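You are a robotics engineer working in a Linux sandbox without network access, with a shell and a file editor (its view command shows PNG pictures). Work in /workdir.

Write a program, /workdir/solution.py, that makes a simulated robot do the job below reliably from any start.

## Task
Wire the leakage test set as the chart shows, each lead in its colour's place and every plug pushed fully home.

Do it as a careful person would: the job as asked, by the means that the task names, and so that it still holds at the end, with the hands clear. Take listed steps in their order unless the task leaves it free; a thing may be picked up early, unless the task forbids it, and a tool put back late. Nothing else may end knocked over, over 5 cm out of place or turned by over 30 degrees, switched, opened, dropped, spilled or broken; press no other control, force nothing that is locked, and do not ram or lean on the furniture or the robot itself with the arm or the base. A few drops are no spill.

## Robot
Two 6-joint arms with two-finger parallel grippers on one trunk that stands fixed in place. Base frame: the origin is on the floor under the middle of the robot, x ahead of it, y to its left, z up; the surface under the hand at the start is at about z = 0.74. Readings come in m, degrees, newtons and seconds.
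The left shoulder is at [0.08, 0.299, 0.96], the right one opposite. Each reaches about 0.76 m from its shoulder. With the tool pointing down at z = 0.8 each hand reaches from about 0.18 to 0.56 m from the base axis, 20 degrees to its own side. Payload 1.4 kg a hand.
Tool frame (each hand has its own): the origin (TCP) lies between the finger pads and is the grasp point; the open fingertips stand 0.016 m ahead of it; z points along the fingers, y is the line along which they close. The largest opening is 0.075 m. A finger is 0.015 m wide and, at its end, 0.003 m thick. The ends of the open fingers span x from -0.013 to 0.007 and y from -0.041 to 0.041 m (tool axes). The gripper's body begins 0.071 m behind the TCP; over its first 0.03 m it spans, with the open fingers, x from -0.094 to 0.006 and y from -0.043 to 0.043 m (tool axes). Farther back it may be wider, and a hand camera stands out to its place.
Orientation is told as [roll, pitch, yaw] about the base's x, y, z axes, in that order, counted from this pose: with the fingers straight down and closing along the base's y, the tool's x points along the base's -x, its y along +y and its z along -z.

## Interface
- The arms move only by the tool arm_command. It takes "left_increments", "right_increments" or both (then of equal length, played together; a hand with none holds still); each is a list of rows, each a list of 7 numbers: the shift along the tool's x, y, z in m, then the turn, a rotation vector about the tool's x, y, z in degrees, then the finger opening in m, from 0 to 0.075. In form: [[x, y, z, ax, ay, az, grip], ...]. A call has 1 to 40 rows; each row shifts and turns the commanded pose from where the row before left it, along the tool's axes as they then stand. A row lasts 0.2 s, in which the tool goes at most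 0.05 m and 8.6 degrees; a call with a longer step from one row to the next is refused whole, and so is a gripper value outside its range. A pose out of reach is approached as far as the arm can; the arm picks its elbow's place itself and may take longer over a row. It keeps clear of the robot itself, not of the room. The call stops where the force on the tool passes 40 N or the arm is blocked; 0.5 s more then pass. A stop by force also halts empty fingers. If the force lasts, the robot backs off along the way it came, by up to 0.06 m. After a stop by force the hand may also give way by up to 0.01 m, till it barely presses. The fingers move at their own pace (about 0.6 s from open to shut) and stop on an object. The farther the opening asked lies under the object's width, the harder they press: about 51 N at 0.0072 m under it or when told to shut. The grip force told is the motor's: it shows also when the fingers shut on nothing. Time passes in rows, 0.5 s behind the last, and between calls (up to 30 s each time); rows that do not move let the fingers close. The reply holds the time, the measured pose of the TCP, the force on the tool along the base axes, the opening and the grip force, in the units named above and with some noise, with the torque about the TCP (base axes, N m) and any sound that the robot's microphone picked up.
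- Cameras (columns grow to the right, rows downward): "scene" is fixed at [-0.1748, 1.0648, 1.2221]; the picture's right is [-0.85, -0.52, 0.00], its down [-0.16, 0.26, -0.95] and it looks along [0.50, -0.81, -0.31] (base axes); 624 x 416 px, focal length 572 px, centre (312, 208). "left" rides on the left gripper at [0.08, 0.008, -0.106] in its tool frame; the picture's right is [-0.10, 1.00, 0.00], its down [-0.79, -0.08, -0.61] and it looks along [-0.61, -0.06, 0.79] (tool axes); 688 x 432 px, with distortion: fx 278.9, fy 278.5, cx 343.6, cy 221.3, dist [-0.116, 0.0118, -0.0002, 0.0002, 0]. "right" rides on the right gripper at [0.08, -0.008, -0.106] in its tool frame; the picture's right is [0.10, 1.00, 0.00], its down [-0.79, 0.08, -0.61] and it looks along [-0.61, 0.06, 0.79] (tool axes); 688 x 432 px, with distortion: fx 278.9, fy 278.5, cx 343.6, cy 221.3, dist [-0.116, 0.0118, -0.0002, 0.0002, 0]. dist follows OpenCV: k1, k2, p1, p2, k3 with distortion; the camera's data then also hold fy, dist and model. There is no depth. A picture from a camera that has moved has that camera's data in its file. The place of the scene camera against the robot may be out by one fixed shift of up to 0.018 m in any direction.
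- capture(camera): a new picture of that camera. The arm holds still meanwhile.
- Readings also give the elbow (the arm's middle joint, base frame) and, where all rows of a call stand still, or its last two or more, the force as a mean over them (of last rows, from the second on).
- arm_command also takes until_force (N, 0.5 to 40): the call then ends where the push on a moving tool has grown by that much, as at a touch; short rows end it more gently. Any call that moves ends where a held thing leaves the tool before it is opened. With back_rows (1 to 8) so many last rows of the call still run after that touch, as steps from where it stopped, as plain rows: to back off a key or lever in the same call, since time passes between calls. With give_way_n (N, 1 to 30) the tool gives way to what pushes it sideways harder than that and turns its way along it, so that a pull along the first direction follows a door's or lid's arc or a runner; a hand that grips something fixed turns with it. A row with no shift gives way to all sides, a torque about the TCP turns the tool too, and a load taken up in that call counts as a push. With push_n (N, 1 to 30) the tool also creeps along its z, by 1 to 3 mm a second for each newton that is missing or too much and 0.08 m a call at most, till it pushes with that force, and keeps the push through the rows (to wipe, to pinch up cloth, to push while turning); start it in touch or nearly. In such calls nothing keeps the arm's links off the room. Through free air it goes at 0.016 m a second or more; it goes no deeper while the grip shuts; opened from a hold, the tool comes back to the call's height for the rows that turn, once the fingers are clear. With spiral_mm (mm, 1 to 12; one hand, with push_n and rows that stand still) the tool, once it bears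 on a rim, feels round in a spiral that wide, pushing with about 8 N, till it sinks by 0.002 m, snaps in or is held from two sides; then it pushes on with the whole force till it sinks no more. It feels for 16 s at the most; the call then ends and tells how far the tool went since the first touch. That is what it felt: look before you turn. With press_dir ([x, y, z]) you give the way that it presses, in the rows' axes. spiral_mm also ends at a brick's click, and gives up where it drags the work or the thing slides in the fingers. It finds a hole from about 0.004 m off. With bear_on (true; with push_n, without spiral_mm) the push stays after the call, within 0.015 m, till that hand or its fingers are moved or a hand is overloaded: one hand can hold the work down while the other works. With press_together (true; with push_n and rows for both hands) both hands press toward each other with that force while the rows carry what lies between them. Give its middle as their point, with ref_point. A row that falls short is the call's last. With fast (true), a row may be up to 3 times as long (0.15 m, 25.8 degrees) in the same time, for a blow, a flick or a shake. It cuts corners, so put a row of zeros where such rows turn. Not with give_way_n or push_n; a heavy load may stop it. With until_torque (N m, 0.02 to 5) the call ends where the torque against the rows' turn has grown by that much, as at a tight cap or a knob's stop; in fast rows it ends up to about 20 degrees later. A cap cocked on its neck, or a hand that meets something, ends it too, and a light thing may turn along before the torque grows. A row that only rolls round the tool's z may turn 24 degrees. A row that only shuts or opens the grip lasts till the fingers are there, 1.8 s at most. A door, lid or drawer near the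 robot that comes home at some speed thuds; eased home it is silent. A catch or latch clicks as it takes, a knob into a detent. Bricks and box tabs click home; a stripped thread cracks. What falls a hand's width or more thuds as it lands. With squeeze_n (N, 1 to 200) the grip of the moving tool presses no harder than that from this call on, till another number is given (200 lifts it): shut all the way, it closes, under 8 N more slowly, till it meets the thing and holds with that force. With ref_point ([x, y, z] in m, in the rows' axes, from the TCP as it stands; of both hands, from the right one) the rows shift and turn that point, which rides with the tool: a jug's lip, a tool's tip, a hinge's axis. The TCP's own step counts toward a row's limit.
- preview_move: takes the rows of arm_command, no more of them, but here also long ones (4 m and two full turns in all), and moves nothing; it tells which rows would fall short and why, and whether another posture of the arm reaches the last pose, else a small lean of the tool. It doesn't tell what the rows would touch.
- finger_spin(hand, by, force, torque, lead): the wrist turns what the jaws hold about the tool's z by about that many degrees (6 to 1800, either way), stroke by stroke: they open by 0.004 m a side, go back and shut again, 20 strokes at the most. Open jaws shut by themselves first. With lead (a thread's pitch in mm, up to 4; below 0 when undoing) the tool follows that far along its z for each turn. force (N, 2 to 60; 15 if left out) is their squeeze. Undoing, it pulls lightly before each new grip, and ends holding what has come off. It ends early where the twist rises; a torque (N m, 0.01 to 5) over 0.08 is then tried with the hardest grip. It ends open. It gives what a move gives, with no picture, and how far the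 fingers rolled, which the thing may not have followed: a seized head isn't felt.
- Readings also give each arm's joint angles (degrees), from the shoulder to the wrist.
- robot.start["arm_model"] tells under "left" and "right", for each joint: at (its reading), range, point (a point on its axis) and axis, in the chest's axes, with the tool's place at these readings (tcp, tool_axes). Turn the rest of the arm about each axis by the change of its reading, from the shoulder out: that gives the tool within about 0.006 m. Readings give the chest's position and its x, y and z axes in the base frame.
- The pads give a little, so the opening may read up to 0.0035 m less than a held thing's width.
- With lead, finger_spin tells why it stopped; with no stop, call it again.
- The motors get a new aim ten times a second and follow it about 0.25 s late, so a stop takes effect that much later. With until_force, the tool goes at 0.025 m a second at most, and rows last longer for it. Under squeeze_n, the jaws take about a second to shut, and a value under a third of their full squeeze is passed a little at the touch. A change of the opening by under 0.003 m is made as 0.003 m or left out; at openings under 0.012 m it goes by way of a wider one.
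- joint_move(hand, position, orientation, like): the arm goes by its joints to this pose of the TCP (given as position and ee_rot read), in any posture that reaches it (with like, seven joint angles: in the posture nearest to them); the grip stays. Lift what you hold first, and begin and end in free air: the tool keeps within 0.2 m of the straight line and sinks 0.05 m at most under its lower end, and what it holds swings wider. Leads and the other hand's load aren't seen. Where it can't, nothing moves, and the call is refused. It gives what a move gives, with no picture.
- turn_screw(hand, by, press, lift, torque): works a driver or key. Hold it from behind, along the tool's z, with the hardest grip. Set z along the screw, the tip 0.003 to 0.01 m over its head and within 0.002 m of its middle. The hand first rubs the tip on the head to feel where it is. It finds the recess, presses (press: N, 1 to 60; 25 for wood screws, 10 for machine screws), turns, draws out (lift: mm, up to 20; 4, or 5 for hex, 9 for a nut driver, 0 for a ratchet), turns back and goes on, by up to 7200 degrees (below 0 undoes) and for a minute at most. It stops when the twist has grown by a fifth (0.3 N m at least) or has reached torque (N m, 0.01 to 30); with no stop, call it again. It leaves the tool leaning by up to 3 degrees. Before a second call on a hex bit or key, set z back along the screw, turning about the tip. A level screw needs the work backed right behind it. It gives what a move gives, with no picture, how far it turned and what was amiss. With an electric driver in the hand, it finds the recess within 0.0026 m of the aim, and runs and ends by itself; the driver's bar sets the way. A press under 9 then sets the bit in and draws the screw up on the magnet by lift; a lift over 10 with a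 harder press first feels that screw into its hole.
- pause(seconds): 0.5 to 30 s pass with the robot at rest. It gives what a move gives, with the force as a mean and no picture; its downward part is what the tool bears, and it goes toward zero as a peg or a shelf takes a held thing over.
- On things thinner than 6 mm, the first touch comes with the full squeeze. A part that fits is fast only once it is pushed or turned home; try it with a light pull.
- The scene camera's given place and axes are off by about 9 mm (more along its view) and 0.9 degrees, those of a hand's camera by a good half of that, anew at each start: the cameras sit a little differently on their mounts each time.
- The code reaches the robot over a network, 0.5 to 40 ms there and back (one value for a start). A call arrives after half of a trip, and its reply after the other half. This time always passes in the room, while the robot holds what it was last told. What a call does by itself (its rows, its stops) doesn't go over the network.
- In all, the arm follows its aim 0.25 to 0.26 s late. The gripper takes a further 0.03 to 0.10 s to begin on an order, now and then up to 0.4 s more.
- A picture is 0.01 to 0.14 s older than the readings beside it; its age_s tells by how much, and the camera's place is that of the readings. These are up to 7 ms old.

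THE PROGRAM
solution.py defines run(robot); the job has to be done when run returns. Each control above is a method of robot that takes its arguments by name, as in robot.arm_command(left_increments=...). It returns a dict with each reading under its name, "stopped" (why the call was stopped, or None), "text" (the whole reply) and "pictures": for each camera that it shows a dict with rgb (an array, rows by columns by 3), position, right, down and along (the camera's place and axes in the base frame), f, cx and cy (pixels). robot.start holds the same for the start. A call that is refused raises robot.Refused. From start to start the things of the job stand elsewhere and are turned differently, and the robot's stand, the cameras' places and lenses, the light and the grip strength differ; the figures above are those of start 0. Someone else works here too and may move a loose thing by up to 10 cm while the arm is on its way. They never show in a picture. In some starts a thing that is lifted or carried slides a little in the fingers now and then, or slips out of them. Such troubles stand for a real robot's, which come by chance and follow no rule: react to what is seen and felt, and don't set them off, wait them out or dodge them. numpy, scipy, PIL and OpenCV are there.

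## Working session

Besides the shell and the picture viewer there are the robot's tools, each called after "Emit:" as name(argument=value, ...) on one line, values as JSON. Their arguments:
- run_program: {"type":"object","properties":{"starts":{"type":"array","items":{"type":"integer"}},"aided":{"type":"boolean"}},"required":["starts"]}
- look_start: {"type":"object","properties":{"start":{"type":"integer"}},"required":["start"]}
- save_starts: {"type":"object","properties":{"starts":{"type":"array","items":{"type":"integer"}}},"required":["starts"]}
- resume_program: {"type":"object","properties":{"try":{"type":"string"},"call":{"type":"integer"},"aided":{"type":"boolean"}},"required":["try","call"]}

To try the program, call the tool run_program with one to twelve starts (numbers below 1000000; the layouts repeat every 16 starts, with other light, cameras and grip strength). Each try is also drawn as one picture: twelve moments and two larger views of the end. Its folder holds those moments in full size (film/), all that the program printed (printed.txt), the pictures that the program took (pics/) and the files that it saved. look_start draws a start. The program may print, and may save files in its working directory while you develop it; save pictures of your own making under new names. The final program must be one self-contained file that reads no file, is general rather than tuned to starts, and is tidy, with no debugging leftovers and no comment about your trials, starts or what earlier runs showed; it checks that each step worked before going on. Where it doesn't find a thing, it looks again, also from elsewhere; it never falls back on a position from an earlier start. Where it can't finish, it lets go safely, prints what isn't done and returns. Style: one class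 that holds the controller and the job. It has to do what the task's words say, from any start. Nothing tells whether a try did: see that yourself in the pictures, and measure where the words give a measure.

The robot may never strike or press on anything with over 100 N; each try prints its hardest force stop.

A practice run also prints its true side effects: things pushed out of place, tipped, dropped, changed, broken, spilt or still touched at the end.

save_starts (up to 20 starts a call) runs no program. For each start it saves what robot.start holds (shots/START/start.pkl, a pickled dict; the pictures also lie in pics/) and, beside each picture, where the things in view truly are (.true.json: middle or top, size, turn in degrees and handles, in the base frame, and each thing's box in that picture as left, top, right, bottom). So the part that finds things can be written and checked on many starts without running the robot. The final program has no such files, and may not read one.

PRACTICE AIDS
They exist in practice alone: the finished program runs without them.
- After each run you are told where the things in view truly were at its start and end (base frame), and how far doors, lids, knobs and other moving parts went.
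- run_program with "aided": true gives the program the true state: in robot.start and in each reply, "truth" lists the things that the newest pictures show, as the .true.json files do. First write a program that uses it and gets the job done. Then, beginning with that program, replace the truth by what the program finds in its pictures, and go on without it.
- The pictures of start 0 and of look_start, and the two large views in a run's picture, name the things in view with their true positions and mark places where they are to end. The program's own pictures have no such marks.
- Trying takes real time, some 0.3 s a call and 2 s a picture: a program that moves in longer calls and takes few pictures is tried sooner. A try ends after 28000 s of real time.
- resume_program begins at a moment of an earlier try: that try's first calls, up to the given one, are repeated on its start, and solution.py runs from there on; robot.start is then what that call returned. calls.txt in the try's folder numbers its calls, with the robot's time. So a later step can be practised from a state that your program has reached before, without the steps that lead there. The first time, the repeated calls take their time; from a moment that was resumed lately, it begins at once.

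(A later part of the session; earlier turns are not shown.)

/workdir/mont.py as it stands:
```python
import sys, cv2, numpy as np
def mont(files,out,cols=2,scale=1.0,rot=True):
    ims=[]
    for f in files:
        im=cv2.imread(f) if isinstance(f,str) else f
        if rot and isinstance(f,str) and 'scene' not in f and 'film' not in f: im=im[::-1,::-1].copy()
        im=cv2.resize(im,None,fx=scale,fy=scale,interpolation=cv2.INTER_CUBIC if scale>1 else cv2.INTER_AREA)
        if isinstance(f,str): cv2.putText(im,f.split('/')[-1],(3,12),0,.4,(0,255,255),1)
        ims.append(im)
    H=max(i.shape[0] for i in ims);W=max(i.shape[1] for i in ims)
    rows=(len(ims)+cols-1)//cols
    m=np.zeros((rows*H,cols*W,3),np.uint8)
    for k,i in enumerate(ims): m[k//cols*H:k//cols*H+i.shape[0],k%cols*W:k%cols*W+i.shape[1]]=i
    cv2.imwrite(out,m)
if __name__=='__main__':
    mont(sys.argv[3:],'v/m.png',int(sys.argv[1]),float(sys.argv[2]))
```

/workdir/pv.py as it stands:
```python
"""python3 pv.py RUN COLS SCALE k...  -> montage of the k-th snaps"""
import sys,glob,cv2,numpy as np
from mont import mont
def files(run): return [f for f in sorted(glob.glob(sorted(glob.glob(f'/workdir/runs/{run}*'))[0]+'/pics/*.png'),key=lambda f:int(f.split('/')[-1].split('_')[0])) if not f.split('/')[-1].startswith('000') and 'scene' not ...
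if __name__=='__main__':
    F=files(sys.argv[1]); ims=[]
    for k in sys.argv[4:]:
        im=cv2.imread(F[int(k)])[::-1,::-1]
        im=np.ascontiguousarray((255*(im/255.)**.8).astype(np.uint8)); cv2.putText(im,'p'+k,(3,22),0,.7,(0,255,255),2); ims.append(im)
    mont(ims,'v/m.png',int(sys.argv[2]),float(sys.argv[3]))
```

View /workdir/runs/029_start206/film.png

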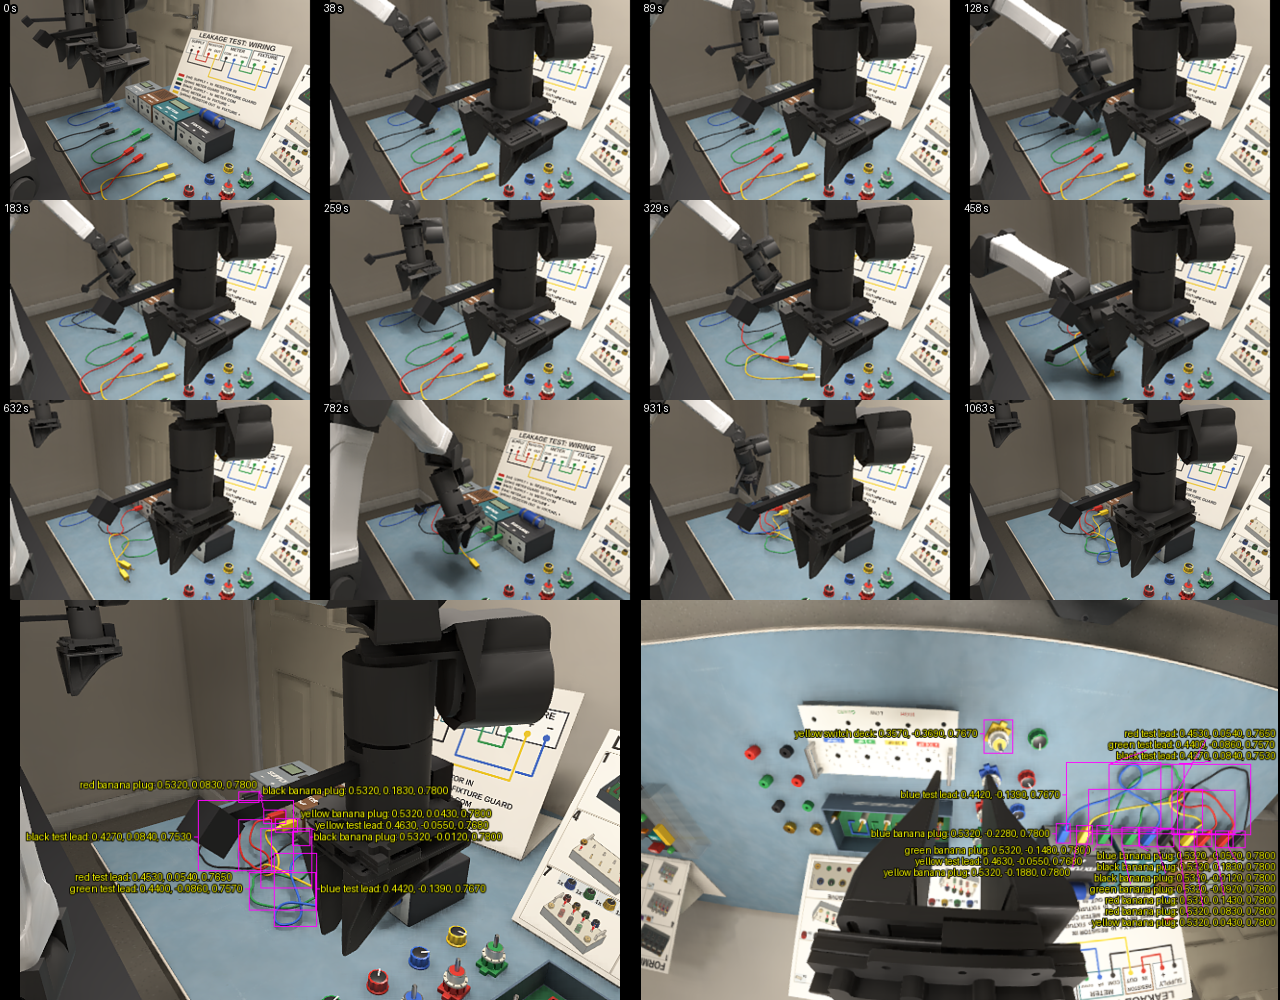

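```bash
cd /workdir && head -5 runs/029_start207/calls.txt | cut -c1-300; ls runs/029_start207/pics | tail -5; cat last.py | head -40; grep -il "thud" runs/029_*/calls.txt
```

```text
1 1.1 s arm_command
2 2.1 s arm_command
3 3.8 s arm_command
4 3.8 s capture
5 5.7 s arm_command
994_right.png
997_right.json
997_right.png
999_right.json
999_right.png
"""python3 last.py PREFIX -> the last-but-one snap of each run"""
import sys,glob,cv2,numpy as np
from mont import mont
from pv import files
ims=[]
for d in sorted(glob.glob('/workdir/runs/'+sys.argv[1]+'*')):
    n=d.split('/')[-1]; F=[f for f in sorted(glob.glob(d+'/pics/*.png'),key=lambda f:int(f.split('/')[-1].split('_')[0])) if 'scene' not in f]
    im=cv2.imread(F[-int(sys.argv[2]) if len(sys.argv)>2 else -2])[::-1,::-1]
    im=np.ascontiguousarray((255*(im/255.)**.8).astype(np.uint8)); cv2.putText(im,n,(3,22),0,.7,(0,255,255),2); ims.append(im)
mont(ims,'v/m.png',3,.9)
```

```bash
cd /workdir && export OMP_NUM_THREADS=1 && python3 last.py 029 2 && cat pv.py | head -30
```

```text
"""python3 pv.py RUN COLS SCALE k...  -> montage of the k-th snaps"""
import sys,glob,cv2,numpy as np
from mont import mont
def files(run): return [f for f in sorted(glob.glob(sorted(glob.glob(f'/workdir/runs/{run}*'))[0]+'/pics/*.png'),key=lambda f:int(f.split('/')[-1].split('_')[0])) if not f.split('/')[-1].startswith('000') and 'scene' not in f]
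if __name__=='__main__':
    F=files(sys.argv[1]); ims=[]
    for k in sys.argv[4:]:
        im=cv2.imread(F[int(k)])[::-1,::-1]
        im=np.ascontiguousarray((255*(im/255.)**.8).astype(np.uint8)); cv2.putText(im,'p'+k,(3,22),0,.7,(0,255,255),2); ims.append(im)
    mont(ims,'v/m.png',int(sys.argv[2]),float(sys.argv[3]))
```

View /workdir/v/m.png

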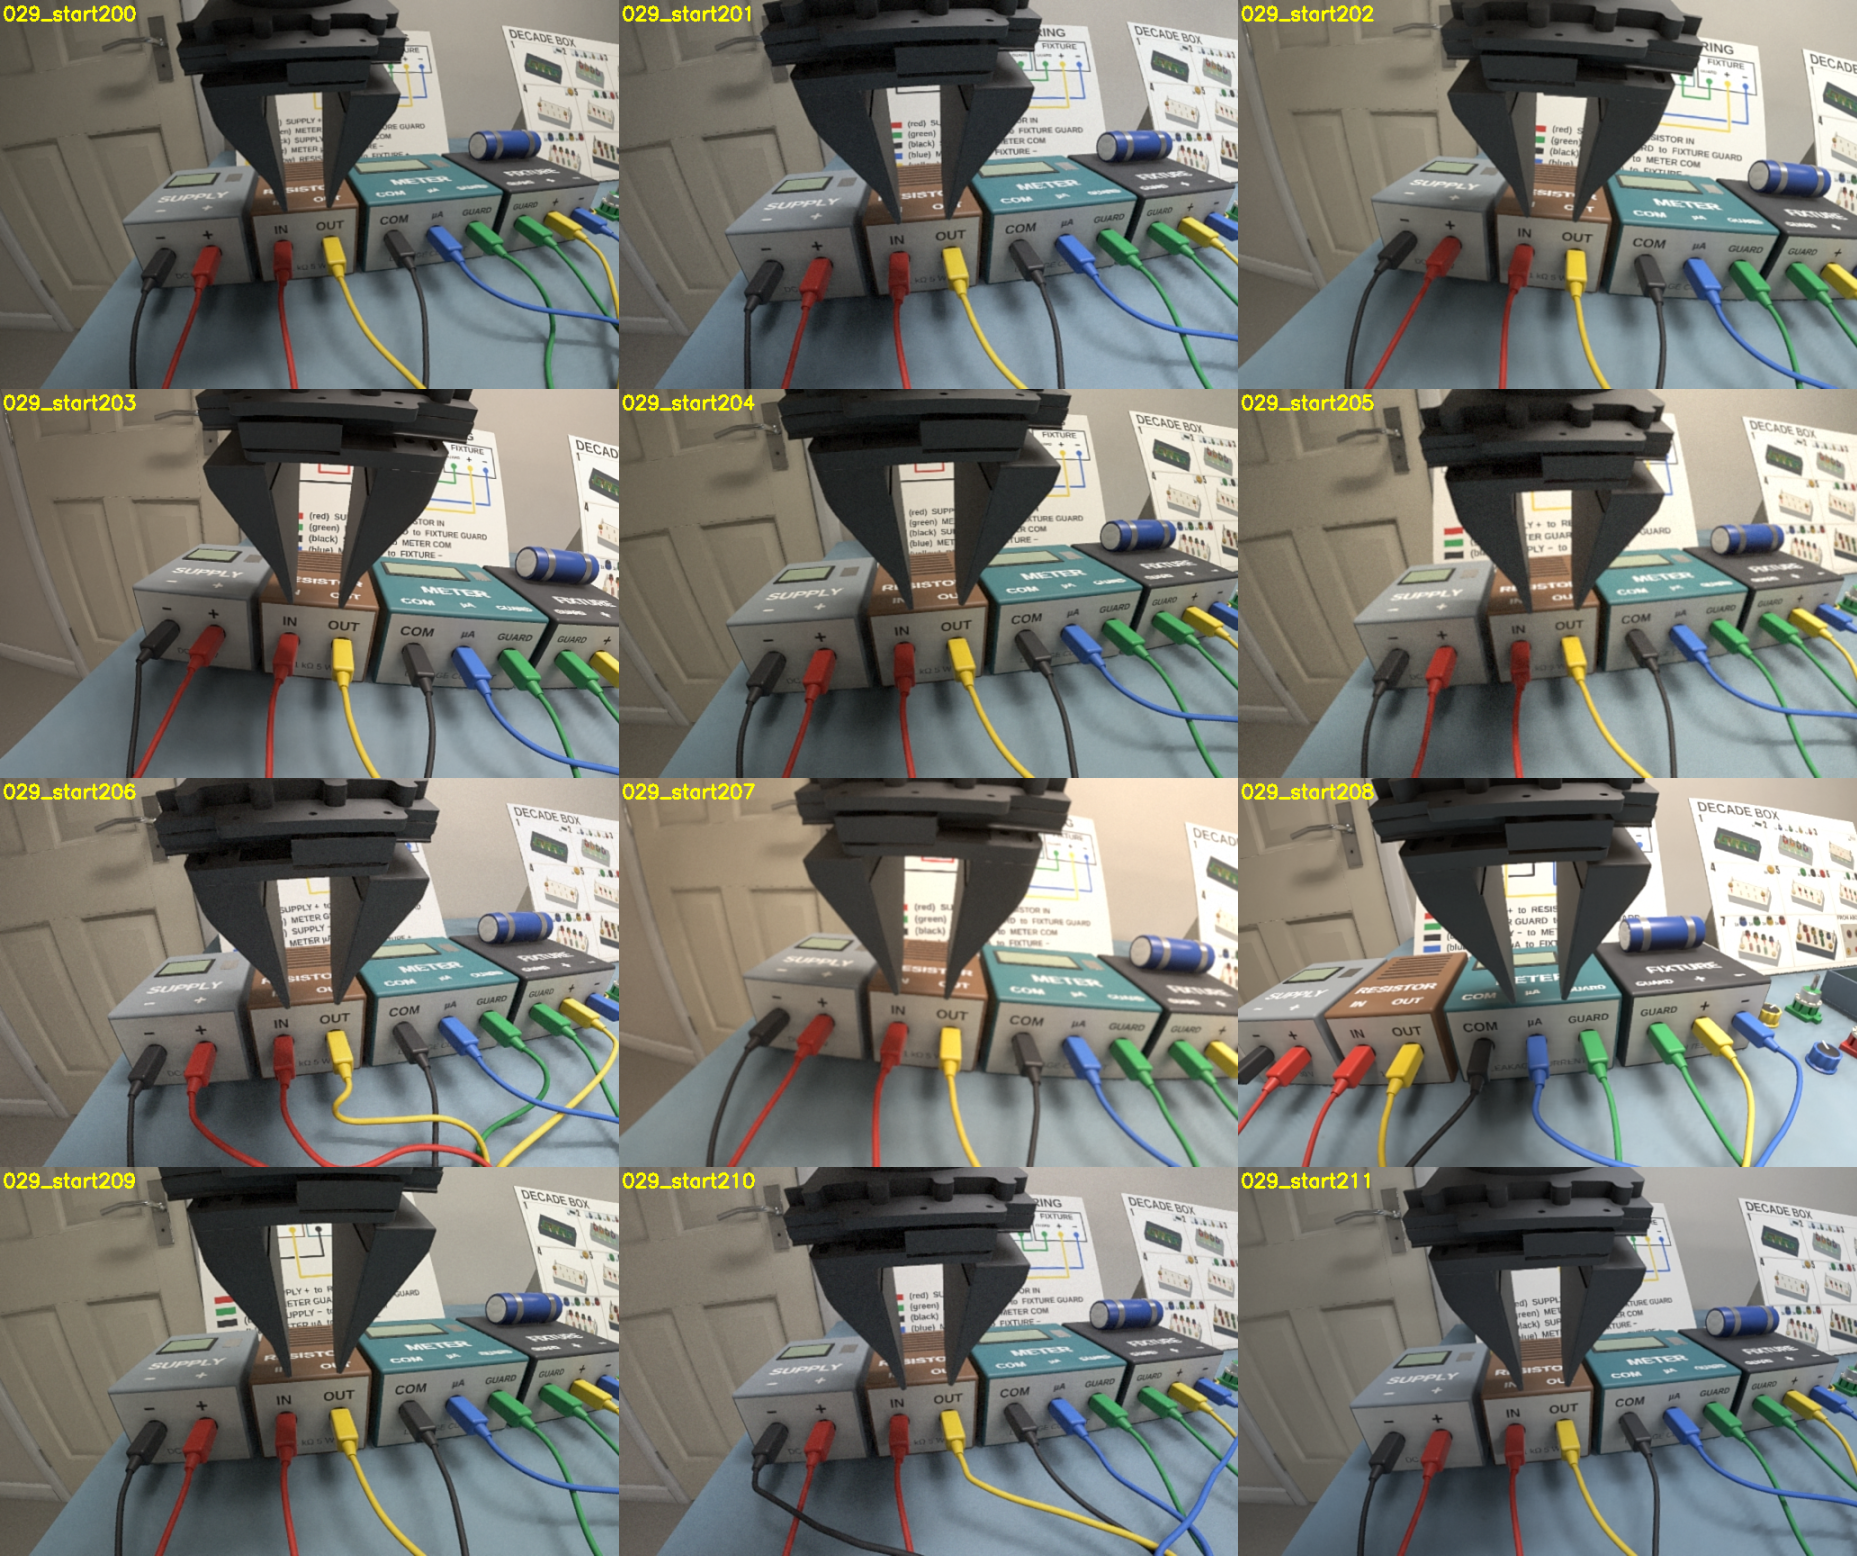

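Emit:
run_program(starts=[212,213,214,215,222,223,224,226,228,230,231,247])

```text
start 212: the program ran to its end; ended at 1134 s after 714 calls; force stops 0; side effects: none; picture: runs/030_start212/film.png
truly, at the start (base frame, m): blue test lead middle [0.329, 0.189, 0.743]; blue banana plug middle [0.418, 0.27, 0.747], turned -58.0 degrees; blue banana plug middle [0.442, 0.231, 0.747], turned -58.0 degrees; black test lead middle [0.285, 0.097, 0.744]; black banana plug middle [0.391, 0.147, 0.747], turned -71.0 degrees; black banana plug middle [0.406, 0.106, 0.747], turned -84.0 degrees; green test lead middle [0.297, 0.074, 0.744]; green banana plug middle [0.42, 0.05, 0.747], turned -112.0 degrees; green banana plug middle [0.39, 0.009, 0.747], turned -108.0 degrees; red test lead middle [0.327, -0.027, 0.743]; red banana plug middle [0.446, -0.043, 0.747], turned -109.0 degrees; red banana plug middle [0.431, -0.086, 0.747], turned -109.0 degrees; yellow test lead middle [0.307, -0.122, 0.743]; yellow banana plug middle [0.421, -0.159, 0.747], turned -119.0 degrees; yellow banana plug middle [0.399, -0.199, 0.747], turned -119.0 degrees; dial panel middle [0.33, -0.488, 0.768], turned -90.0 degrees
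truly, at the end (base frame, m): blue test lead middle [0.393, -0.092, 0.767]; blue banana plug middle [0.482, -0.178, 0.78], turned -90.0 degrees; blue banana plug middle [0.482, -0.002, 0.78], turned -90.0 degrees; black test lead middle [0.384, 0.113, 0.755]; black banana plug middle [0.482, 0.233, 0.78], turned -90.0 degrees; black banana plug middle [0.482, 0.038, 0.78], turned -90.0 degrees; green test lead middle [0.372, -0.077, 0.76]; green banana plug middle [0.482, -0.042, 0.78], turned 94.0 degrees; green banana plug middle [0.482, -0.098, 0.78], turned -90.0 degrees; red test lead middle [0.367, 0.157, 0.759]; red banana plug middle [0.482, 0.193, 0.78], turned -90.0 degrees; red banana plug middle [0.482, 0.133, 0.78], turned -90.0 degrees; yellow test lead middle [0.38, -0.022, 0.758]; yellow banana plug middle [0.482, 0.093, 0.78], turned -90.0 degrees; yellow banana plug middle [0.483, -0.138, 0.78], turned -90.0 degrees; dial panel middle [0.33, -0.488, 0.768], turned -90.0 degrees

start 213: the program ran to its end; ended at 823 s after 517 calls; force stops 0; side effects: none; picture: runs/030_start213/film.png
truly, at the start (base frame, m): blue test lead middle [0.271, 0.394, 0.742]; blue banana plug middle [0.388, 0.364, 0.747], turned -115.0 degrees; blue banana plug middle [0.368, 0.323, 0.747], turned -115.0 degrees; black test lead middle [0.329, 0.316, 0.748]; black banana plug middle [0.437, 0.266, 0.747], turned -123.0 degrees; black banana plug middle [0.412, 0.227, 0.747], turned -123.0 degrees; green test lead middle [0.262, 0.169, 0.743]; green banana plug middle [0.382, 0.157, 0.747], turned -107.0 degrees; green banana plug middle [0.368, 0.113, 0.747], turned -107.0 degrees; red test lead middle [0.308, 0.063, 0.743];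 red banana plug middle [0.426, 0.041, 0.747], turned -111.0 degrees; red banana plug middle [0.409, -0.001, 0.747], turned -111.0 degrees; yellow test lead middle [0.291, -0.095, 0.743]; yellow banana plug middle [0.408, -0.07, 0.747], turned -89.0 degrees; yellow banana plug middle [0.409, -0.116, 0.747], turned -89.0 degrees; dial panel middle [0.33, -0.388, 0.768], turned -90.0 degrees
truly, at the end (base frame, m): blue test lead middle [0.392, 0.013, 0.77]; blue banana plug middle [0.482, -0.078, 0.78], turned -90.0 degrees; blue banana plug middle [0.482, 0.098, 0.78], turned -90.0 degrees; black test lead middle [0.374, 0.241, 0.761]; black banana plug middle [0.482, 0.333, 0.78], turned -90.0 degrees; black banana plug middle [0.482, 0.138, 0.78], turned -90.0 degrees; green test lead middle [0.367, 0.024, 0.758]; green banana plug middle [0.482, 0.058, 0.78], turned -90.0 degrees; green banana plug middle [0.482, 0.002, 0.78], turned -90.0 degrees; red test lead middle [0.367, 0.252, 0.76]; red banana plug middle [0.482, 0.293, 0.78], turned -90.0 degrees; red banana plug middle [0.482, 0.233, 0.78], turned -90.0 degrees; yellow test lead middle [0.379, 0.078, 0.763]; yellow banana plug middle [0.482, 0.193, 0.78], turned -90.0 degrees; yellow banana plug middle [0.482, -0.038, 0.78], turned -90.0 degrees; dial panel middle [0.33, -0.388, 0.768], turned -90.0 degrees

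start 214: the program ran to its end; ended at 1004 s after 622 calls; force stops 0; side effects: none; picture: runs/030_start214/film.png
truly, at the start (base frame, m): blue test lead middle [0.349, 0.205, 0.744]; blue banana plug middle [0.451, 0.27, 0.747], turned -66.0 degrees; blue banana plug middle [0.468, 0.227, 0.747], turned -71.0 degrees; black test lead middle [0.375, 0.146, 0.743]; black banana plug middle [0.491, 0.178, 0.747], turned -83.0 degrees; black banana plug middle [0.493, 0.132, 0.747], turned -86.0 degrees; green test lead middle [0.313, 0.013, 0.743]; green banana plug middle [0.417, 0.072, 0.747], turned -72.0 degrees; green banana plug middle [0.432, 0.028, 0.747], turned -72.0 degrees; red test lead middle [0.307, -0.102, 0.743]; red banana plug middle [0.417, -0.054, 0.747], turned -77.0 degrees; red banana plug middle [0.427, -0.099, 0.747], turned -77.0 degrees; yellow test lead middle [0.369, -0.203, 0.743]; yellow banana plug middle [0.481, -0.158, 0.747], turned -78.0 degrees; yellow banana plug middle [0.49, -0.203, 0.747], turned -79.0 degrees; green pointer knob middle [0.361, -0.262, 0.749], turned -79.0 degrees
truly, at the end (base frame, m): blue test lead middle [0.442, -0.089, 0.77]; blue banana plug middle [0.532, -0.178, 0.78], turned -90.0 degrees; blue banana plug middle [0.532, -0.002, 0.78], turned -90.0 degrees; black test lead middle [0.425, 0.124, 0.758]; black banana plug middle [0.532, 0.233, 0.78], turned -90.0 degrees; black banana plug middle [0.532, 0.038, 0.78], turned -90.0 degrees; green test lead middle [0.418, -0.084, 0.757]; green banana plug middle [0.532, -0.042, 0.78], turned -90.0 degrees; green banana plug middle [0.532, -0.098, 0.78], turned -90.0 degrees; red test lead middle [0.417, 0.159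, 0.76]; red banana plug middle [0.532, 0.193, 0.78], turned -90.0 degrees; red banana plug middle [0.532, 0.133, 0.78], turned -90.0 degrees; yellow test lead middle [0.429, -0.022, 0.762]; yellow banana plug middle [0.532, 0.093, 0.78], turned -90.0 degrees; yellow banana plug middle [0.532, -0.138, 0.78], turned -90.0 degrees; dial panel middle [0.38, -0.488, 0.768], turned -90.0 degrees

start 215: the program ran to its end; ended at 834 s after 520 calls; force stops 0; side effects: none; picture: runs/030_start215/film.png
truly, at the start (base frame, m): blue test lead middle [0.238, 0.28, 0.744]; blue banana plug middle [0.339, 0.351, 0.747], turned -68.0 degrees; blue banana plug middle [0.35, 0.308, 0.747], turned -62.0 degrees; black test lead middle [0.242, 0.255, 0.746]; black banana plug middle [0.364, 0.254, 0.747], turned -101.0 degrees; black banana plug middle [0.352, 0.21, 0.747], turned -101.0 degrees; green test lead middle [0.26, 0.119, 0.744]; green banana plug middle [0.376, 0.151, 0.747], turned -86.0 degrees; green banana plug middle [0.379, 0.105, 0.747], turned -86.0 degrees; red test lead middle [0.267, 0.06, 0.743]; red banana plug middle [0.387, 0.063, 0.747], turned -100.0 degrees; red banana plug middle [0.379, 0.017, 0.747], turned -100.0 degrees; yellow test lead middle [0.305, -0.07, 0.743]; yellow banana plug middle [0.422, -0.043, 0.747], turned -88.0 degrees; yellow banana plug middle [0.423, -0.089, 0.747], turned -88.0 degrees; dial panel middle [0.33, -0.388, 0.768], turned -90.0 degrees
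truly, at the end (base frame, m): blue test lead middle [0.424, 0.063, 0.784]; blue banana plug middle [0.482, 0.098, 0.78], turned -89.0 degrees; blue banana plug middle [0.482, -0.077, 0.78], turned 91.0 degrees; black test lead middle [0.423, 0.192, 0.78]; black banana plug middle [0.482, 0.332, 0.78], turned -88.0 degrees; black banana plug middle [0.482, 0.138, 0.78], turned -90.0 degrees; green test lead middle [0.367, 0.026, 0.759]; green banana plug middle [0.482, 0.058, 0.78], turned -90.0 degrees; green banana plug middle [0.482, 0.002, 0.78], turned -90.0 degrees; red test lead middle [0.367, 0.249, 0.763]; red banana plug middle [0.482, 0.293, 0.78], turned -90.0 degrees; red banana plug middle [0.482, 0.233, 0.78], turned -90.0 degrees; yellow test lead middle [0.381, 0.068, 0.765]; yellow banana plug middle [0.482, 0.193, 0.78], turned -90.0 degrees; yellow banana plug middle [0.482, -0.038, 0.78], turned -90.0 degrees; dial panel middle [0.33, -0.388, 0.768], turned -90.0 degrees

start 222: the program ran to its end; ended at 1066 s after 659 calls; force stops 0; side effects: none; picture: runs/030_start222/film.png
truly, at the start (base frame, m): blue test lead middle [0.367, 0.197, 0.743]; blue banana plug middle [0.484, 0.222, 0.747], turned -89.0 degrees; blue banana plug middle [0.485, 0.176, 0.747], turned -89.0 degrees; black test lead middle [0.281, 0.073, 0.743]; black banana plug middle [0.399, 0.095, 0.747], turned -91.0 degrees; black banana plug middle [0.398, 0.049, 0.747], turned -91.0 degrees; green test lead middle [0.357, -0.044, 0.743]; green banana plug middle [0.47, -0.004, 0.747], turned -82.0 degrees; green banana plug middle [0.477, -0.049, 0.747], turned -82.0 degrees; red test lead middle [0.286, -0.131, 0.743]; red banana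 plug middle [0.397, -0.081, 0.747], turned -76.0 degrees; red banana plug middle [0.403, -0.126, 0.747], turned -78.0 degrees; yellow test lead middle [0.319, -0.2, 0.744]; yellow banana plug middle [0.439, -0.2, 0.747], turned -101.0 degrees; yellow banana plug middle [0.43, -0.245, 0.747], turned -102.0 degrees; green pointer knob middle [0.36, -0.31, 0.749], turned -75.0 degrees
truly, at the end (base frame, m): blue test lead middle [0.442, -0.14, 0.766]; blue banana plug middle [0.532, -0.228, 0.78], turned -90.0 degrees; blue banana plug middle [0.532, -0.052, 0.78], turned -90.0 degrees; black test lead middle [0.425, 0.085, 0.755]; black banana plug middle [0.532, 0.183, 0.78], turned -90.0 degrees; black banana plug middle [0.532, -0.012, 0.78], turned -90.0 degrees; green test lead middle [0.435, -0.086, 0.761]; green banana plug middle [0.532, -0.092, 0.78], turned -90.0 degrees; green banana plug middle [0.532, -0.148, 0.78], turned -90.0 degrees; red test lead middle [0.459, 0.049, 0.768]; red banana plug middle [0.532, 0.143, 0.78], turned -89.0 degrees; red banana plug middle [0.532, 0.083, 0.78], turned -87.0 degrees; yellow test lead middle [0.472, -0.057, 0.773]; yellow banana plug middle [0.532, 0.043, 0.78], turned -90.0 degrees; yellow banana plug middle [0.532, -0.188, 0.78], turned -91.0 degrees; yellow switch deck middle [0.357, -0.369, 0.767], turned -110.0 degrees

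start 223: the program ran to its end; ended at 1051 s after 684 calls; force stops 0; side effects: none; picture: runs/030_start223/film.png
truly, at the start (base frame, m): blue test lead middle [0.287, 0.076, 0.743]; blue banana plug middle [0.391, 0.136, 0.747], turned -71.0 degrees; blue banana plug middle [0.406, 0.092, 0.747], turned -71.0 degrees; black test lead middle [0.376, 0.112, 0.744]; black banana plug middle [0.496, 0.129, 0.747], turned -96.0 degrees; black banana plug middle [0.491, 0.083, 0.747], turned -96.0 degrees; green test lead middle [0.354, 0.003, 0.743]; green banana plug middle [0.471, 0.032, 0.747], turned -87.0 degrees; green banana plug middle [0.473, -0.014, 0.747], turned -87.0 degrees; red test lead middle [0.357, -0.092, 0.743]; red banana plug middle [0.475, -0.114, 0.747], turned -112.0 degrees; red banana plug middle [0.458, -0.156, 0.747], turned -112.0 degrees; yellow test lead middle [0.338, -0.267, 0.743]; yellow banana plug middle [0.458, -0.264, 0.747], turned -100.0 degrees; yellow banana plug middle [0.451, -0.31, 0.747], turned -100.0 degrees; green pointer knob middle [0.36, -0.36, 0.749], turned -75.0 degrees
truly, at the end (base frame, m): blue test lead middle [0.438, -0.187, 0.775]; blue banana plug middle [0.532, -0.278, 0.78], turned -90.0 degrees; blue banana plug middle [0.532, -0.102, 0.78], turned -90.0 degrees; black test lead middle [0.425, 0.035, 0.758]; black banana plug middle [0.532, 0.133, 0.78], turned -90.0 degrees; black banana plug middle [0.532, -0.062, 0.78], turned -90.0 degrees; green test lead middle [0.42, -0.183, 0.764]; green banana plug middle [0.532, -0.142, 0.78], turned -80.0 degrees; green banana plug middle [0.532, -0.198, 0.78], turned -90.0 degrees; red test lead middle [0.416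, 0.062, 0.76]; red banana plug middle [0.532, 0.093, 0.78], turned -90.0 degrees; red banana plug middle [0.532, 0.033, 0.78], turned -90.0 degrees; yellow test lead middle [0.43, -0.124, 0.759]; yellow banana plug middle [0.532, -0.007, 0.78], turned -90.0 degrees; yellow banana plug middle [0.532, -0.238, 0.78], turned -90.0 degrees; yellow switch deck middle [0.357, -0.419, 0.767], turned -110.0 degrees

start 224: the program ran to its end; ended at 1082 s after 700 calls; force stops 1, the hardest at 44 N; side effects: none; picture: runs/030_start224/film.png
truly, at the start (base frame, m): blue test lead middle [0.37, 0.304, 0.743]; blue banana plug middle [0.475, 0.361, 0.747], turned -72.0 degrees; blue banana plug middle [0.49, 0.317, 0.747], turned -72.0 degrees; black test lead middle [0.282, 0.244, 0.743]; black banana plug middle [0.404, 0.253, 0.747], turned -97.0 degrees; black banana plug middle [0.394, 0.206, 0.747], turned -97.0 degrees; green test lead middle [0.303, 0.134, 0.744]; green banana plug middle [0.42, 0.159, 0.747], turned -87.0 degrees; green banana plug middle [0.421, 0.113, 0.747], turned -94.0 degrees; red test lead middle [0.346, 0.092, 0.743]; red banana plug middle [0.456, 0.043, 0.747], turned -125.0 degrees; red banana plug middle [0.429, 0.006, 0.747], turned -123.0 degrees; yellow test lead middle [0.286, -0.046, 0.743]; yellow banana plug middle [0.406, -0.042, 0.747], turned -99.0 degrees; yellow banana plug middle [0.398, -0.088, 0.747], turned -99.0 degrees; dial panel middle [0.38, -0.388, 0.768], turned -90.0 degrees
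truly, at the end (base frame, m): blue test lead middle [0.444, 0.015, 0.778]; blue banana plug middle [0.532, -0.078, 0.78], turned 135.0 degrees; blue banana plug middle [0.532, 0.098, 0.78], turned -90.0 degrees; black test lead middle [0.425, 0.24, 0.758]; black banana plug middle [0.532, 0.333, 0.78], turned -90.0 degrees; black banana plug middle [0.532, 0.138, 0.78], turned -90.0 degrees; green test lead middle [0.422, 0.034, 0.763]; green banana plug middle [0.532, 0.058, 0.78], turned -97.0 degrees; green banana plug middle [0.532, 0.002, 0.78], turned -90.0 degrees; red test lead middle [0.416, 0.263, 0.76]; red banana plug middle [0.532, 0.293, 0.78], turned -90.0 degrees; red banana plug middle [0.532, 0.233, 0.78], turned -90.0 degrees; yellow test lead middle [0.431, 0.079, 0.757]; yellow banana plug middle [0.532, 0.193, 0.78], turned -90.0 degrees; yellow banana plug middle [0.532, -0.038, 0.78], turned -90.0 degrees; dial panel middle [0.38, -0.388, 0.768], turned -90.0 degrees

start 226: the program ran to its end; ended at 1066 s after 695 calls; force stops 0; side effects: none; picture: runs/030_start226/film.png
truly, at the start (base frame, m): blue test lead middle [0.301, 0.216, 0.744]; blue banana plug middle [0.392, 0.296, 0.747], turned -58.0 degrees; blue banana plug middle [0.415, 0.256, 0.747], turned -59.0 degrees; black test lead middle [0.325, 0.231, 0.743]; black banana plug middle [0.439, 0.193, 0.747], turned -119.0 degrees; black banana plug middle [0.417, 0.153, 0.747], turned -120.0 degrees; green test lead middle [0.295, 0.106, 0.743]; green banana plug middle [0.415, 0.094, 0.747], turned -107.0 degrees; green banana plug middle [0.402, 0.05, 0.747], turned -107.0 degrees; red test lead middle [0.298, -0.024, 0.743]; red banana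 plug middle [0.417, -0.009, 0.747], turned -94.0 degrees; red banana plug middle [0.414, -0.055, 0.747], turned -94.0 degrees; yellow test lead middle [0.29, -0.142, 0.743]; yellow banana plug middle [0.395, -0.098, 0.747], turned -68.0 degrees; yellow banana plug middle [0.412, -0.14, 0.747], turned -68.0 degrees; dial panel middle [0.33, -0.438, 0.768], turned -90.0 degrees
truly, at the end (base frame, m): blue test lead middle [0.395, -0.006, 0.773]; blue banana plug middle [0.482, 0.048, 0.78], turned -90.0 degrees; blue banana plug middle [0.482, -0.128, 0.78], turned 89.0 degrees; black test lead middle [0.395, 0.147, 0.768]; black banana plug middle [0.482, 0.283, 0.78], turned -89.0 degrees; black banana plug middle [0.482, 0.088, 0.78], turned -90.0 degrees; green test lead middle [0.367, -0.025, 0.758]; green banana plug middle [0.482, 0.008, 0.78], turned -90.0 degrees; green banana plug middle [0.482, -0.048, 0.78], turned -90.0 degrees; red test lead middle [0.366, 0.208, 0.761]; red banana plug middle [0.482, 0.243, 0.78], turned -90.0 degrees; red banana plug middle [0.482, 0.183, 0.78], turned -90.0 degrees; yellow test lead middle [0.382, 0.015, 0.766]; yellow banana plug middle [0.482, 0.143, 0.78], turned -90.0 degrees; yellow banana plug middle [0.482, -0.088, 0.78], turned -90.0 degrees; dial panel middle [0.33, -0.438, 0.768], turned -90.0 degrees

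start 228: the program ran to its end; ended at 1094 s after 705 calls; force stops 0; side effects: none; picture: runs/030_start228/film.png
truly, at the start (base frame, m): blue test lead middle [0.33, 0.189, 0.743]; blue banana plug middle [0.418, 0.27, 0.747], turned -58.0 degrees; blue banana plug middle [0.442, 0.23, 0.747], turned -58.0 degrees; black test lead middle [0.285, 0.097, 0.744]; black banana plug middle [0.391, 0.147, 0.747], turned -71.0 degrees; black banana plug middle [0.406, 0.106, 0.747], turned -84.0 degrees; green test lead middle [0.297, 0.074, 0.744]; green banana plug middle [0.42, 0.049, 0.747], turned -112.0 degrees; green banana plug middle [0.39, 0.009, 0.747], turned -108.0 degrees; red test lead middle [0.327, -0.027, 0.743]; red banana plug middle [0.445, -0.043, 0.747], turned -109.0 degrees; red banana plug middle [0.431, -0.087, 0.747], turned -109.0 degrees; yellow test lead middle [0.307, -0.122, 0.743]; yellow banana plug middle [0.421, -0.16, 0.747], turned -119.0 degrees; yellow banana plug middle [0.399, -0.2, 0.747], turned -119.0 degrees; dial panel middle [0.33, -0.488, 0.768], turned -90.0 degrees
truly, at the end (base frame, m): blue test lead middle [0.392, -0.092, 0.767]; blue banana plug middle [0.482, -0.178, 0.78], turned -90.0 degrees; blue banana plug middle [0.482, -0.002, 0.78], turned -90.0 degrees; black test lead middle [0.384, 0.112, 0.756]; black banana plug middle [0.482, 0.233, 0.78], turned -90.0 degrees; black banana plug middle [0.482, 0.038, 0.78], turned -90.0 degrees; green test lead middle [0.371, -0.055, 0.754]; green banana plug middle [0.482, -0.042, 0.78], turned -90.0 degrees; green banana plug middle [0.482, -0.098, 0.78], turned -90.0 degrees; red test lead middle [0.367, 0.155, 0.759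]; red banana plug middle [0.482, 0.193, 0.78], turned -90.0 degrees; red banana plug middle [0.482, 0.133, 0.78], turned -90.0 degrees; yellow test lead middle [0.38, -0.021, 0.76]; yellow banana plug middle [0.482, 0.093, 0.78], turned -90.0 degrees; yellow banana plug middle [0.482, -0.138, 0.78], turned -90.0 degrees; dial panel middle [0.33, -0.488, 0.768], turned -90.0 degrees

start 230: the program ran to its end; ended at 1028 s after 651 calls; force stops 0; side effects: none; picture: runs/030_start230/film.png
truly, at the start (base frame, m): blue test lead middle [0.349, 0.205, 0.744]; blue banana plug middle [0.451, 0.27, 0.747], turned -66.0 degrees; blue banana plug middle [0.468, 0.227, 0.747], turned -71.0 degrees; black test lead middle [0.375, 0.146, 0.743]; black banana plug middle [0.491, 0.178, 0.747], turned -83.0 degrees; black banana plug middle [0.493, 0.132, 0.747], turned -86.0 degrees; green test lead middle [0.313, 0.013, 0.743]; green banana plug middle [0.417, 0.072, 0.747], turned -72.0 degrees; green banana plug middle [0.432, 0.028, 0.747], turned -72.0 degrees; red test lead middle [0.307, -0.102, 0.743]; red banana plug middle [0.417, -0.054, 0.747], turned -77.0 degrees; red banana plug middle [0.427, -0.099, 0.747], turned -77.0 degrees; yellow test lead middle [0.369, -0.203, 0.743]; yellow banana plug middle [0.481, -0.158, 0.747], turned -78.0 degrees; yellow banana plug middle [0.49, -0.203, 0.747], turned -79.0 degrees; green pointer knob middle [0.361, -0.262, 0.749], turned -79.0 degrees
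truly, at the end (base frame, m): blue test lead middle [0.442, -0.091, 0.771]; blue banana plug middle [0.532, -0.178, 0.78], turned -90.0 degrees; blue banana plug middle [0.532, -0.002, 0.78], turned -90.0 degrees; black test lead middle [0.425, 0.124, 0.759]; black banana plug middle [0.532, 0.233, 0.78], turned -90.0 degrees; black banana plug middle [0.532, 0.038, 0.78], turned -90.0 degrees; green test lead middle [0.418, -0.082, 0.758]; green banana plug middle [0.532, -0.042, 0.78], turned -90.0 degrees; green banana plug middle [0.532, -0.098, 0.78], turned -90.0 degrees; red test lead middle [0.416, 0.16, 0.76]; red banana plug middle [0.532, 0.193, 0.78], turned -90.0 degrees; red banana plug middle [0.532, 0.133, 0.78], turned -90.0 degrees; yellow test lead middle [0.429, -0.022, 0.763]; yellow banana plug middle [0.532, 0.093, 0.78], turned -90.0 degrees; yellow banana plug middle [0.532, -0.138, 0.78], turned -90.0 degrees; dial panel middle [0.38, -0.488, 0.768], turned -90.0 degrees

start 231: the program ran to its end; ended at 923 s after 585 calls; force stops 0; side effects: none; picture: runs/030_start231/film.png
truly, at the start (base frame, m): blue test lead middle [0.238, 0.28, 0.744]; blue banana plug middle [0.339, 0.351, 0.747], turned -68.0 degrees; blue banana plug middle [0.35, 0.308, 0.747], turned -62.0 degrees; black test lead middle [0.242, 0.255, 0.746]; black banana plug middle [0.364, 0.254, 0.747], turned -101.0 degrees; black banana plug middle [0.352, 0.21, 0.747], turned -101.0 degrees; green test lead middle [0.26, 0.119, 0.744]; green banana plug middle [0.376, 0.151, 0.747], turned -86.0 degrees; green banana plug middle [0.379, 0.105, 0.747], turned -86.0 degrees; red test lead middle [0.267, 0.06, 0.743]; red banana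 plug middle [0.387, 0.063, 0.747], turned -100.0 degrees; red banana plug middle [0.379, 0.017, 0.747], turned -100.0 degrees; yellow test lead middle [0.305, -0.07, 0.743]; yellow banana plug middle [0.422, -0.043, 0.747], turned -88.0 degrees; yellow banana plug middle [0.423, -0.089, 0.747], turned -88.0 degrees; dial panel middle [0.33, -0.388, 0.768], turned -90.0 degrees
truly, at the end (base frame, m): blue test lead middle [0.415, 0.059, 0.781]; blue banana plug middle [0.482, -0.078, 0.78], turned -91.0 degrees; blue banana plug middle [0.482, 0.098, 0.78], turned 178.0 degrees; black test lead middle [0.413, 0.192, 0.789]; black banana plug middle [0.482, 0.333, 0.78], turned -89.0 degrees; black banana plug middle [0.482, 0.138, 0.78], turned -90.0 degrees; green test lead middle [0.367, 0.025, 0.758]; green banana plug middle [0.482, 0.058, 0.78], turned -90.0 degrees; green banana plug middle [0.482, 0.002, 0.78], turned -90.0 degrees; red test lead middle [0.39, 0.214, 0.78]; red banana plug middle [0.482, 0.293, 0.78], turned -90.0 degrees; red banana plug middle [0.482, 0.233, 0.78], turned -90.0 degrees; yellow test lead middle [0.387, 0.065, 0.766]; yellow banana plug middle [0.482, 0.193, 0.78], turned -90.0 degrees; yellow banana plug middle [0.482, -0.038, 0.78], turned -90.0 degrees; dial panel middle [0.33, -0.388, 0.768], turned -90.0 degrees

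start 247: the program ran to its end; ended at 41 s after 32 calls; force stops 0; side effects: none; picture: runs/030_start247/film.png
truly, at the start (base frame, m): blue test lead middle [0.237, 0.28, 0.744]; blue banana plug middle [0.339, 0.351, 0.747], turned -68.0 degrees; blue banana plug middle [0.35, 0.308, 0.747], turned -62.0 degrees; black test lead middle [0.242, 0.255, 0.746]; black banana plug middle [0.364, 0.254, 0.747], turned -101.0 degrees; black banana plug middle [0.352, 0.21, 0.747], turned -101.0 degrees; green test lead middle [0.26, 0.119, 0.744]; green banana plug middle [0.376, 0.151, 0.747], turned -86.0 degrees; green banana plug middle [0.379, 0.105, 0.747], turned -86.0 degrees; red test lead middle [0.267, 0.061, 0.743]; red banana plug middle [0.387, 0.063, 0.747], turned -100.0 degrees; red banana plug middle [0.379, 0.018, 0.747], turned -100.0 degrees; yellow test lead middle [0.305, -0.07, 0.743]; yellow banana plug middle [0.422, -0.043, 0.747], turned -88.0 degrees; yellow banana plug middle [0.423, -0.089, 0.747], turned -88.0 degrees; green pointer knob middle [0.31, -0.16, 0.749], turned -75.0 degrees
truly, at the end (base frame, m): blue test lead middle [0.237, 0.28, 0.744]; blue banana plug middle [0.339, 0.351, 0.747], turned -68.0 degrees; blue banana plug middle [0.35, 0.308, 0.747], turned -62.0 degrees; black test lead middle [0.242, 0.255, 0.746]; black banana plug middle [0.364, 0.254, 0.747], turned -101.0 degrees; black banana plug middle [0.352, 0.21, 0.747], turned -101.0 degrees; green test lead middle [0.26, 0.119, 0.744]; green banana plug middle [0.376, 0.151, 0.747], turned -86.0 degrees; green banana plug middle [0.379, 0.105, 0.747], turned -86.0 degrees; red test lead middle [0.267, 0.061, 0.743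]; red banana plug middle [0.387, 0.063, 0.747], turned -100.0 degrees; red banana plug middle [0.379, 0.018, 0.747], turned -100.0 degrees; yellow test lead middle [0.305, -0.07, 0.743]; yellow banana plug middle [0.422, -0.043, 0.747], turned -88.0 degrees; yellow banana plug middle [0.423, -0.089, 0.747], turned -88.0 degrees; dial panel middle [0.33, -0.388, 0.768], turned -90.0 degrees
A step did not work: the right hand's fingertips do not show
A step did not work: the right hand's fingertips do not show
Not done: no lead is plugged in, as the test set or its chart could not be made out.
```

```bash
cd /workdir && export OMP_NUM_THREADS=1 && for d in runs/030_*; do echo "$d: $(cat $d/printed.txt | head -5)"; done; ls runs/030_start247/pics | head -80; python3 pv.py 030_start247 3 0.9 0 1 2 3 4 5 6 7; cat devlib.py
```

```text
runs/030_start212: 
runs/030_start213: 
runs/030_start214: 
runs/030_start215: 
runs/030_start222: 
runs/030_start223: 
runs/030_start224: 
runs/030_start226: 
runs/030_start228: 
runs/030_start230: 
runs/030_start231: 
runs/030_start247: A step did not work: the right hand's fingertips do not show
A step did not work: the right hand's fingertips do not show
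Not done: no lead is plugged in, as the test set or its chart could not be made out.
000_left.json
000_left.png
000_right.json
000_right.png
000_scene.json
000_scene.png
004_right.json
004_right.png
007_right.json
007_right.png
009_right.json
009_right.png
012_right.json
012_right.png
014_right.json
014_right.png
016_right.json
016_right.png
019_right.json
019_right.png
022_right.json
022_right.png
025_right.json
025_right.png
027_right.json
027_right.png
030_right.json
030_right.png
032_right.json
032_right.png
034_right.json
034_right.png
037_right.json
037_right.png
import pickle,time,numpy as np,cv2,os
np.set_printoptions(suppress=True,precision=4,linewidth=170)
def source(parts=None):
    import glob
    return ''.join(open(f).read() for f in sorted(glob.glob('/workdir/src/*.py')) if parts is None or f.split('/')[-1][0] in parts)
class Spy:
    """logs calls of the robot"""
    def __init__(s,r): s.r=r; s.start=r.start; s.Refused=r.Refused; s.n=0; s.truth=r.start.get('truth'); s.log=[]; s.last=r.start
    def __getattr__(s,name):
        def f(**kw):
            o=getattr(s.r,name)(**kw); s.n+=1
            if o.get('truth'): s.truth=o['truth']
            if 'clock' in o: s.last=o
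            if o.get('stopped'): print('   [stop]',s.n,o['stopped'].split('(the readings')[0].split('; the comm')[0])
            if 'out of reach' in o.get('text',''): print('   [short]',s.n,o['text'].split('out of reach')[1].split('\n')[0][-90:])
            ex={k:v for k,v in o.items() if not k.startswith(('left','right','chest')) and k not in('text','pictures','truth','clock','stopped','taken')}
            ex={k:v for k,v in ex.items() if not k.startswith('stop')}
            if ex: print('   [extra]',s.n,ex)
            return o
        return f
def mm(v): return (np.asarray(v)*1e3).round(1)
def revive(cls,robot,path):
    r=Spy(robot); w=cls.__new__(cls); w.__dict__.update(pickle.load(open(path,'rb'))); w.robot=r; w.reading=r.pause(seconds=.5); return r,w
def dev_class(G):
    """subclass that logs views and compares with the truth"""
    B=G['LeakageSetWiring']; apply=G['apply']; heading=G['heading']
    class Dev(B):
        views=[]
        def snap(s,hand):
            v=B.snap(s,hand); Dev.views.append(dict(hand=hand,pose=v.pose,gap=v.gap,n=s.robot.n,plugged=dict(s.plugged),truth=s.robot.truth,tips=s.fingertips[hand],lens={k:x for k,x in v.lens.items() if k!='rgb'})); return v
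        def look(s,hand):
            v=B.look(s,hand); Dev.views[-1]['pose']=v.pose; return v
        def play(s,hand,rows,**o):
            st=B.play(s,hand,rows,**o); import sys as _s
            f=_s._getframe(1); names=[]
            while f and f.f_code.co_name not in('run',): names.append(f.f_code.co_name); f=f.f_back
            h=s.where(hand)
            print(s.robot.n,'%.1f'%s.reading['clock'],hand[0],'<'.join(names[:4]),len(rows),mm(h[:3,3]),np.round(s.reading[hand+'_ft_force']).astype(int),'g%.1f'%(1e3*s.reading[hand+'_finger_gap']),str(st)[:12] if st else '',file=open('trace.txt','a'))
            return st
        def locate(s,c):
            s.save('state%d.pkl'%s.robot.n); s.dump(); s.count=getattr(s,'count',0)+1
            if s.count>getattr(s,'limit',36): raise RuntimeError('limit')
            return B.locate(s,c)
        def origin(s):
            return np.array([min((.49,.54),key=lambda x:abs(x-s.errors[0])),min((-.072,-.022,.028,.078,.128,.178),key=lambda y:abs(y-s.errors[1])),.74])
        def note(s,tag,colour,p,val):
            t=''
            T=[t for t in (s.robot.truth or []) if t['name']==colour+' banana plug']
            if T:
                c=apply(p,[.0085,0,0]); k=min(T,key=lambda t:np.linalg.norm(t['centre']-s.origin()-c))
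                t=' err %s %.0f tilt %s'%(mm(c-(k['centre']-s.origin())),(np.degrees(heading(p))-k['yaw']+45)%90-45,k['tilt'])
            print(' %s %s n%d p%d %s h%.0f p%.1f q%.3f gap%.1f%s'%(tag,colour,s.robot.n,len(Dev.views)-1,mm(p[:3,3]),np.degrees(heading(p)),np.degrees(np.arcsin(p[2,0])),val,1e3*s.reading[s.working+'_finger_gap'],t))
        def save(s,name='state.pkl'):
            pickle.dump({k:v for k,v in s.__dict__.items() if k not in('robot','reading')},open(name,'wb'))
        def dump(s):
            s.save('end.pkl')
            pickle.dump(Dev.views,open('views.pkl','wb'))
    return Dev
```

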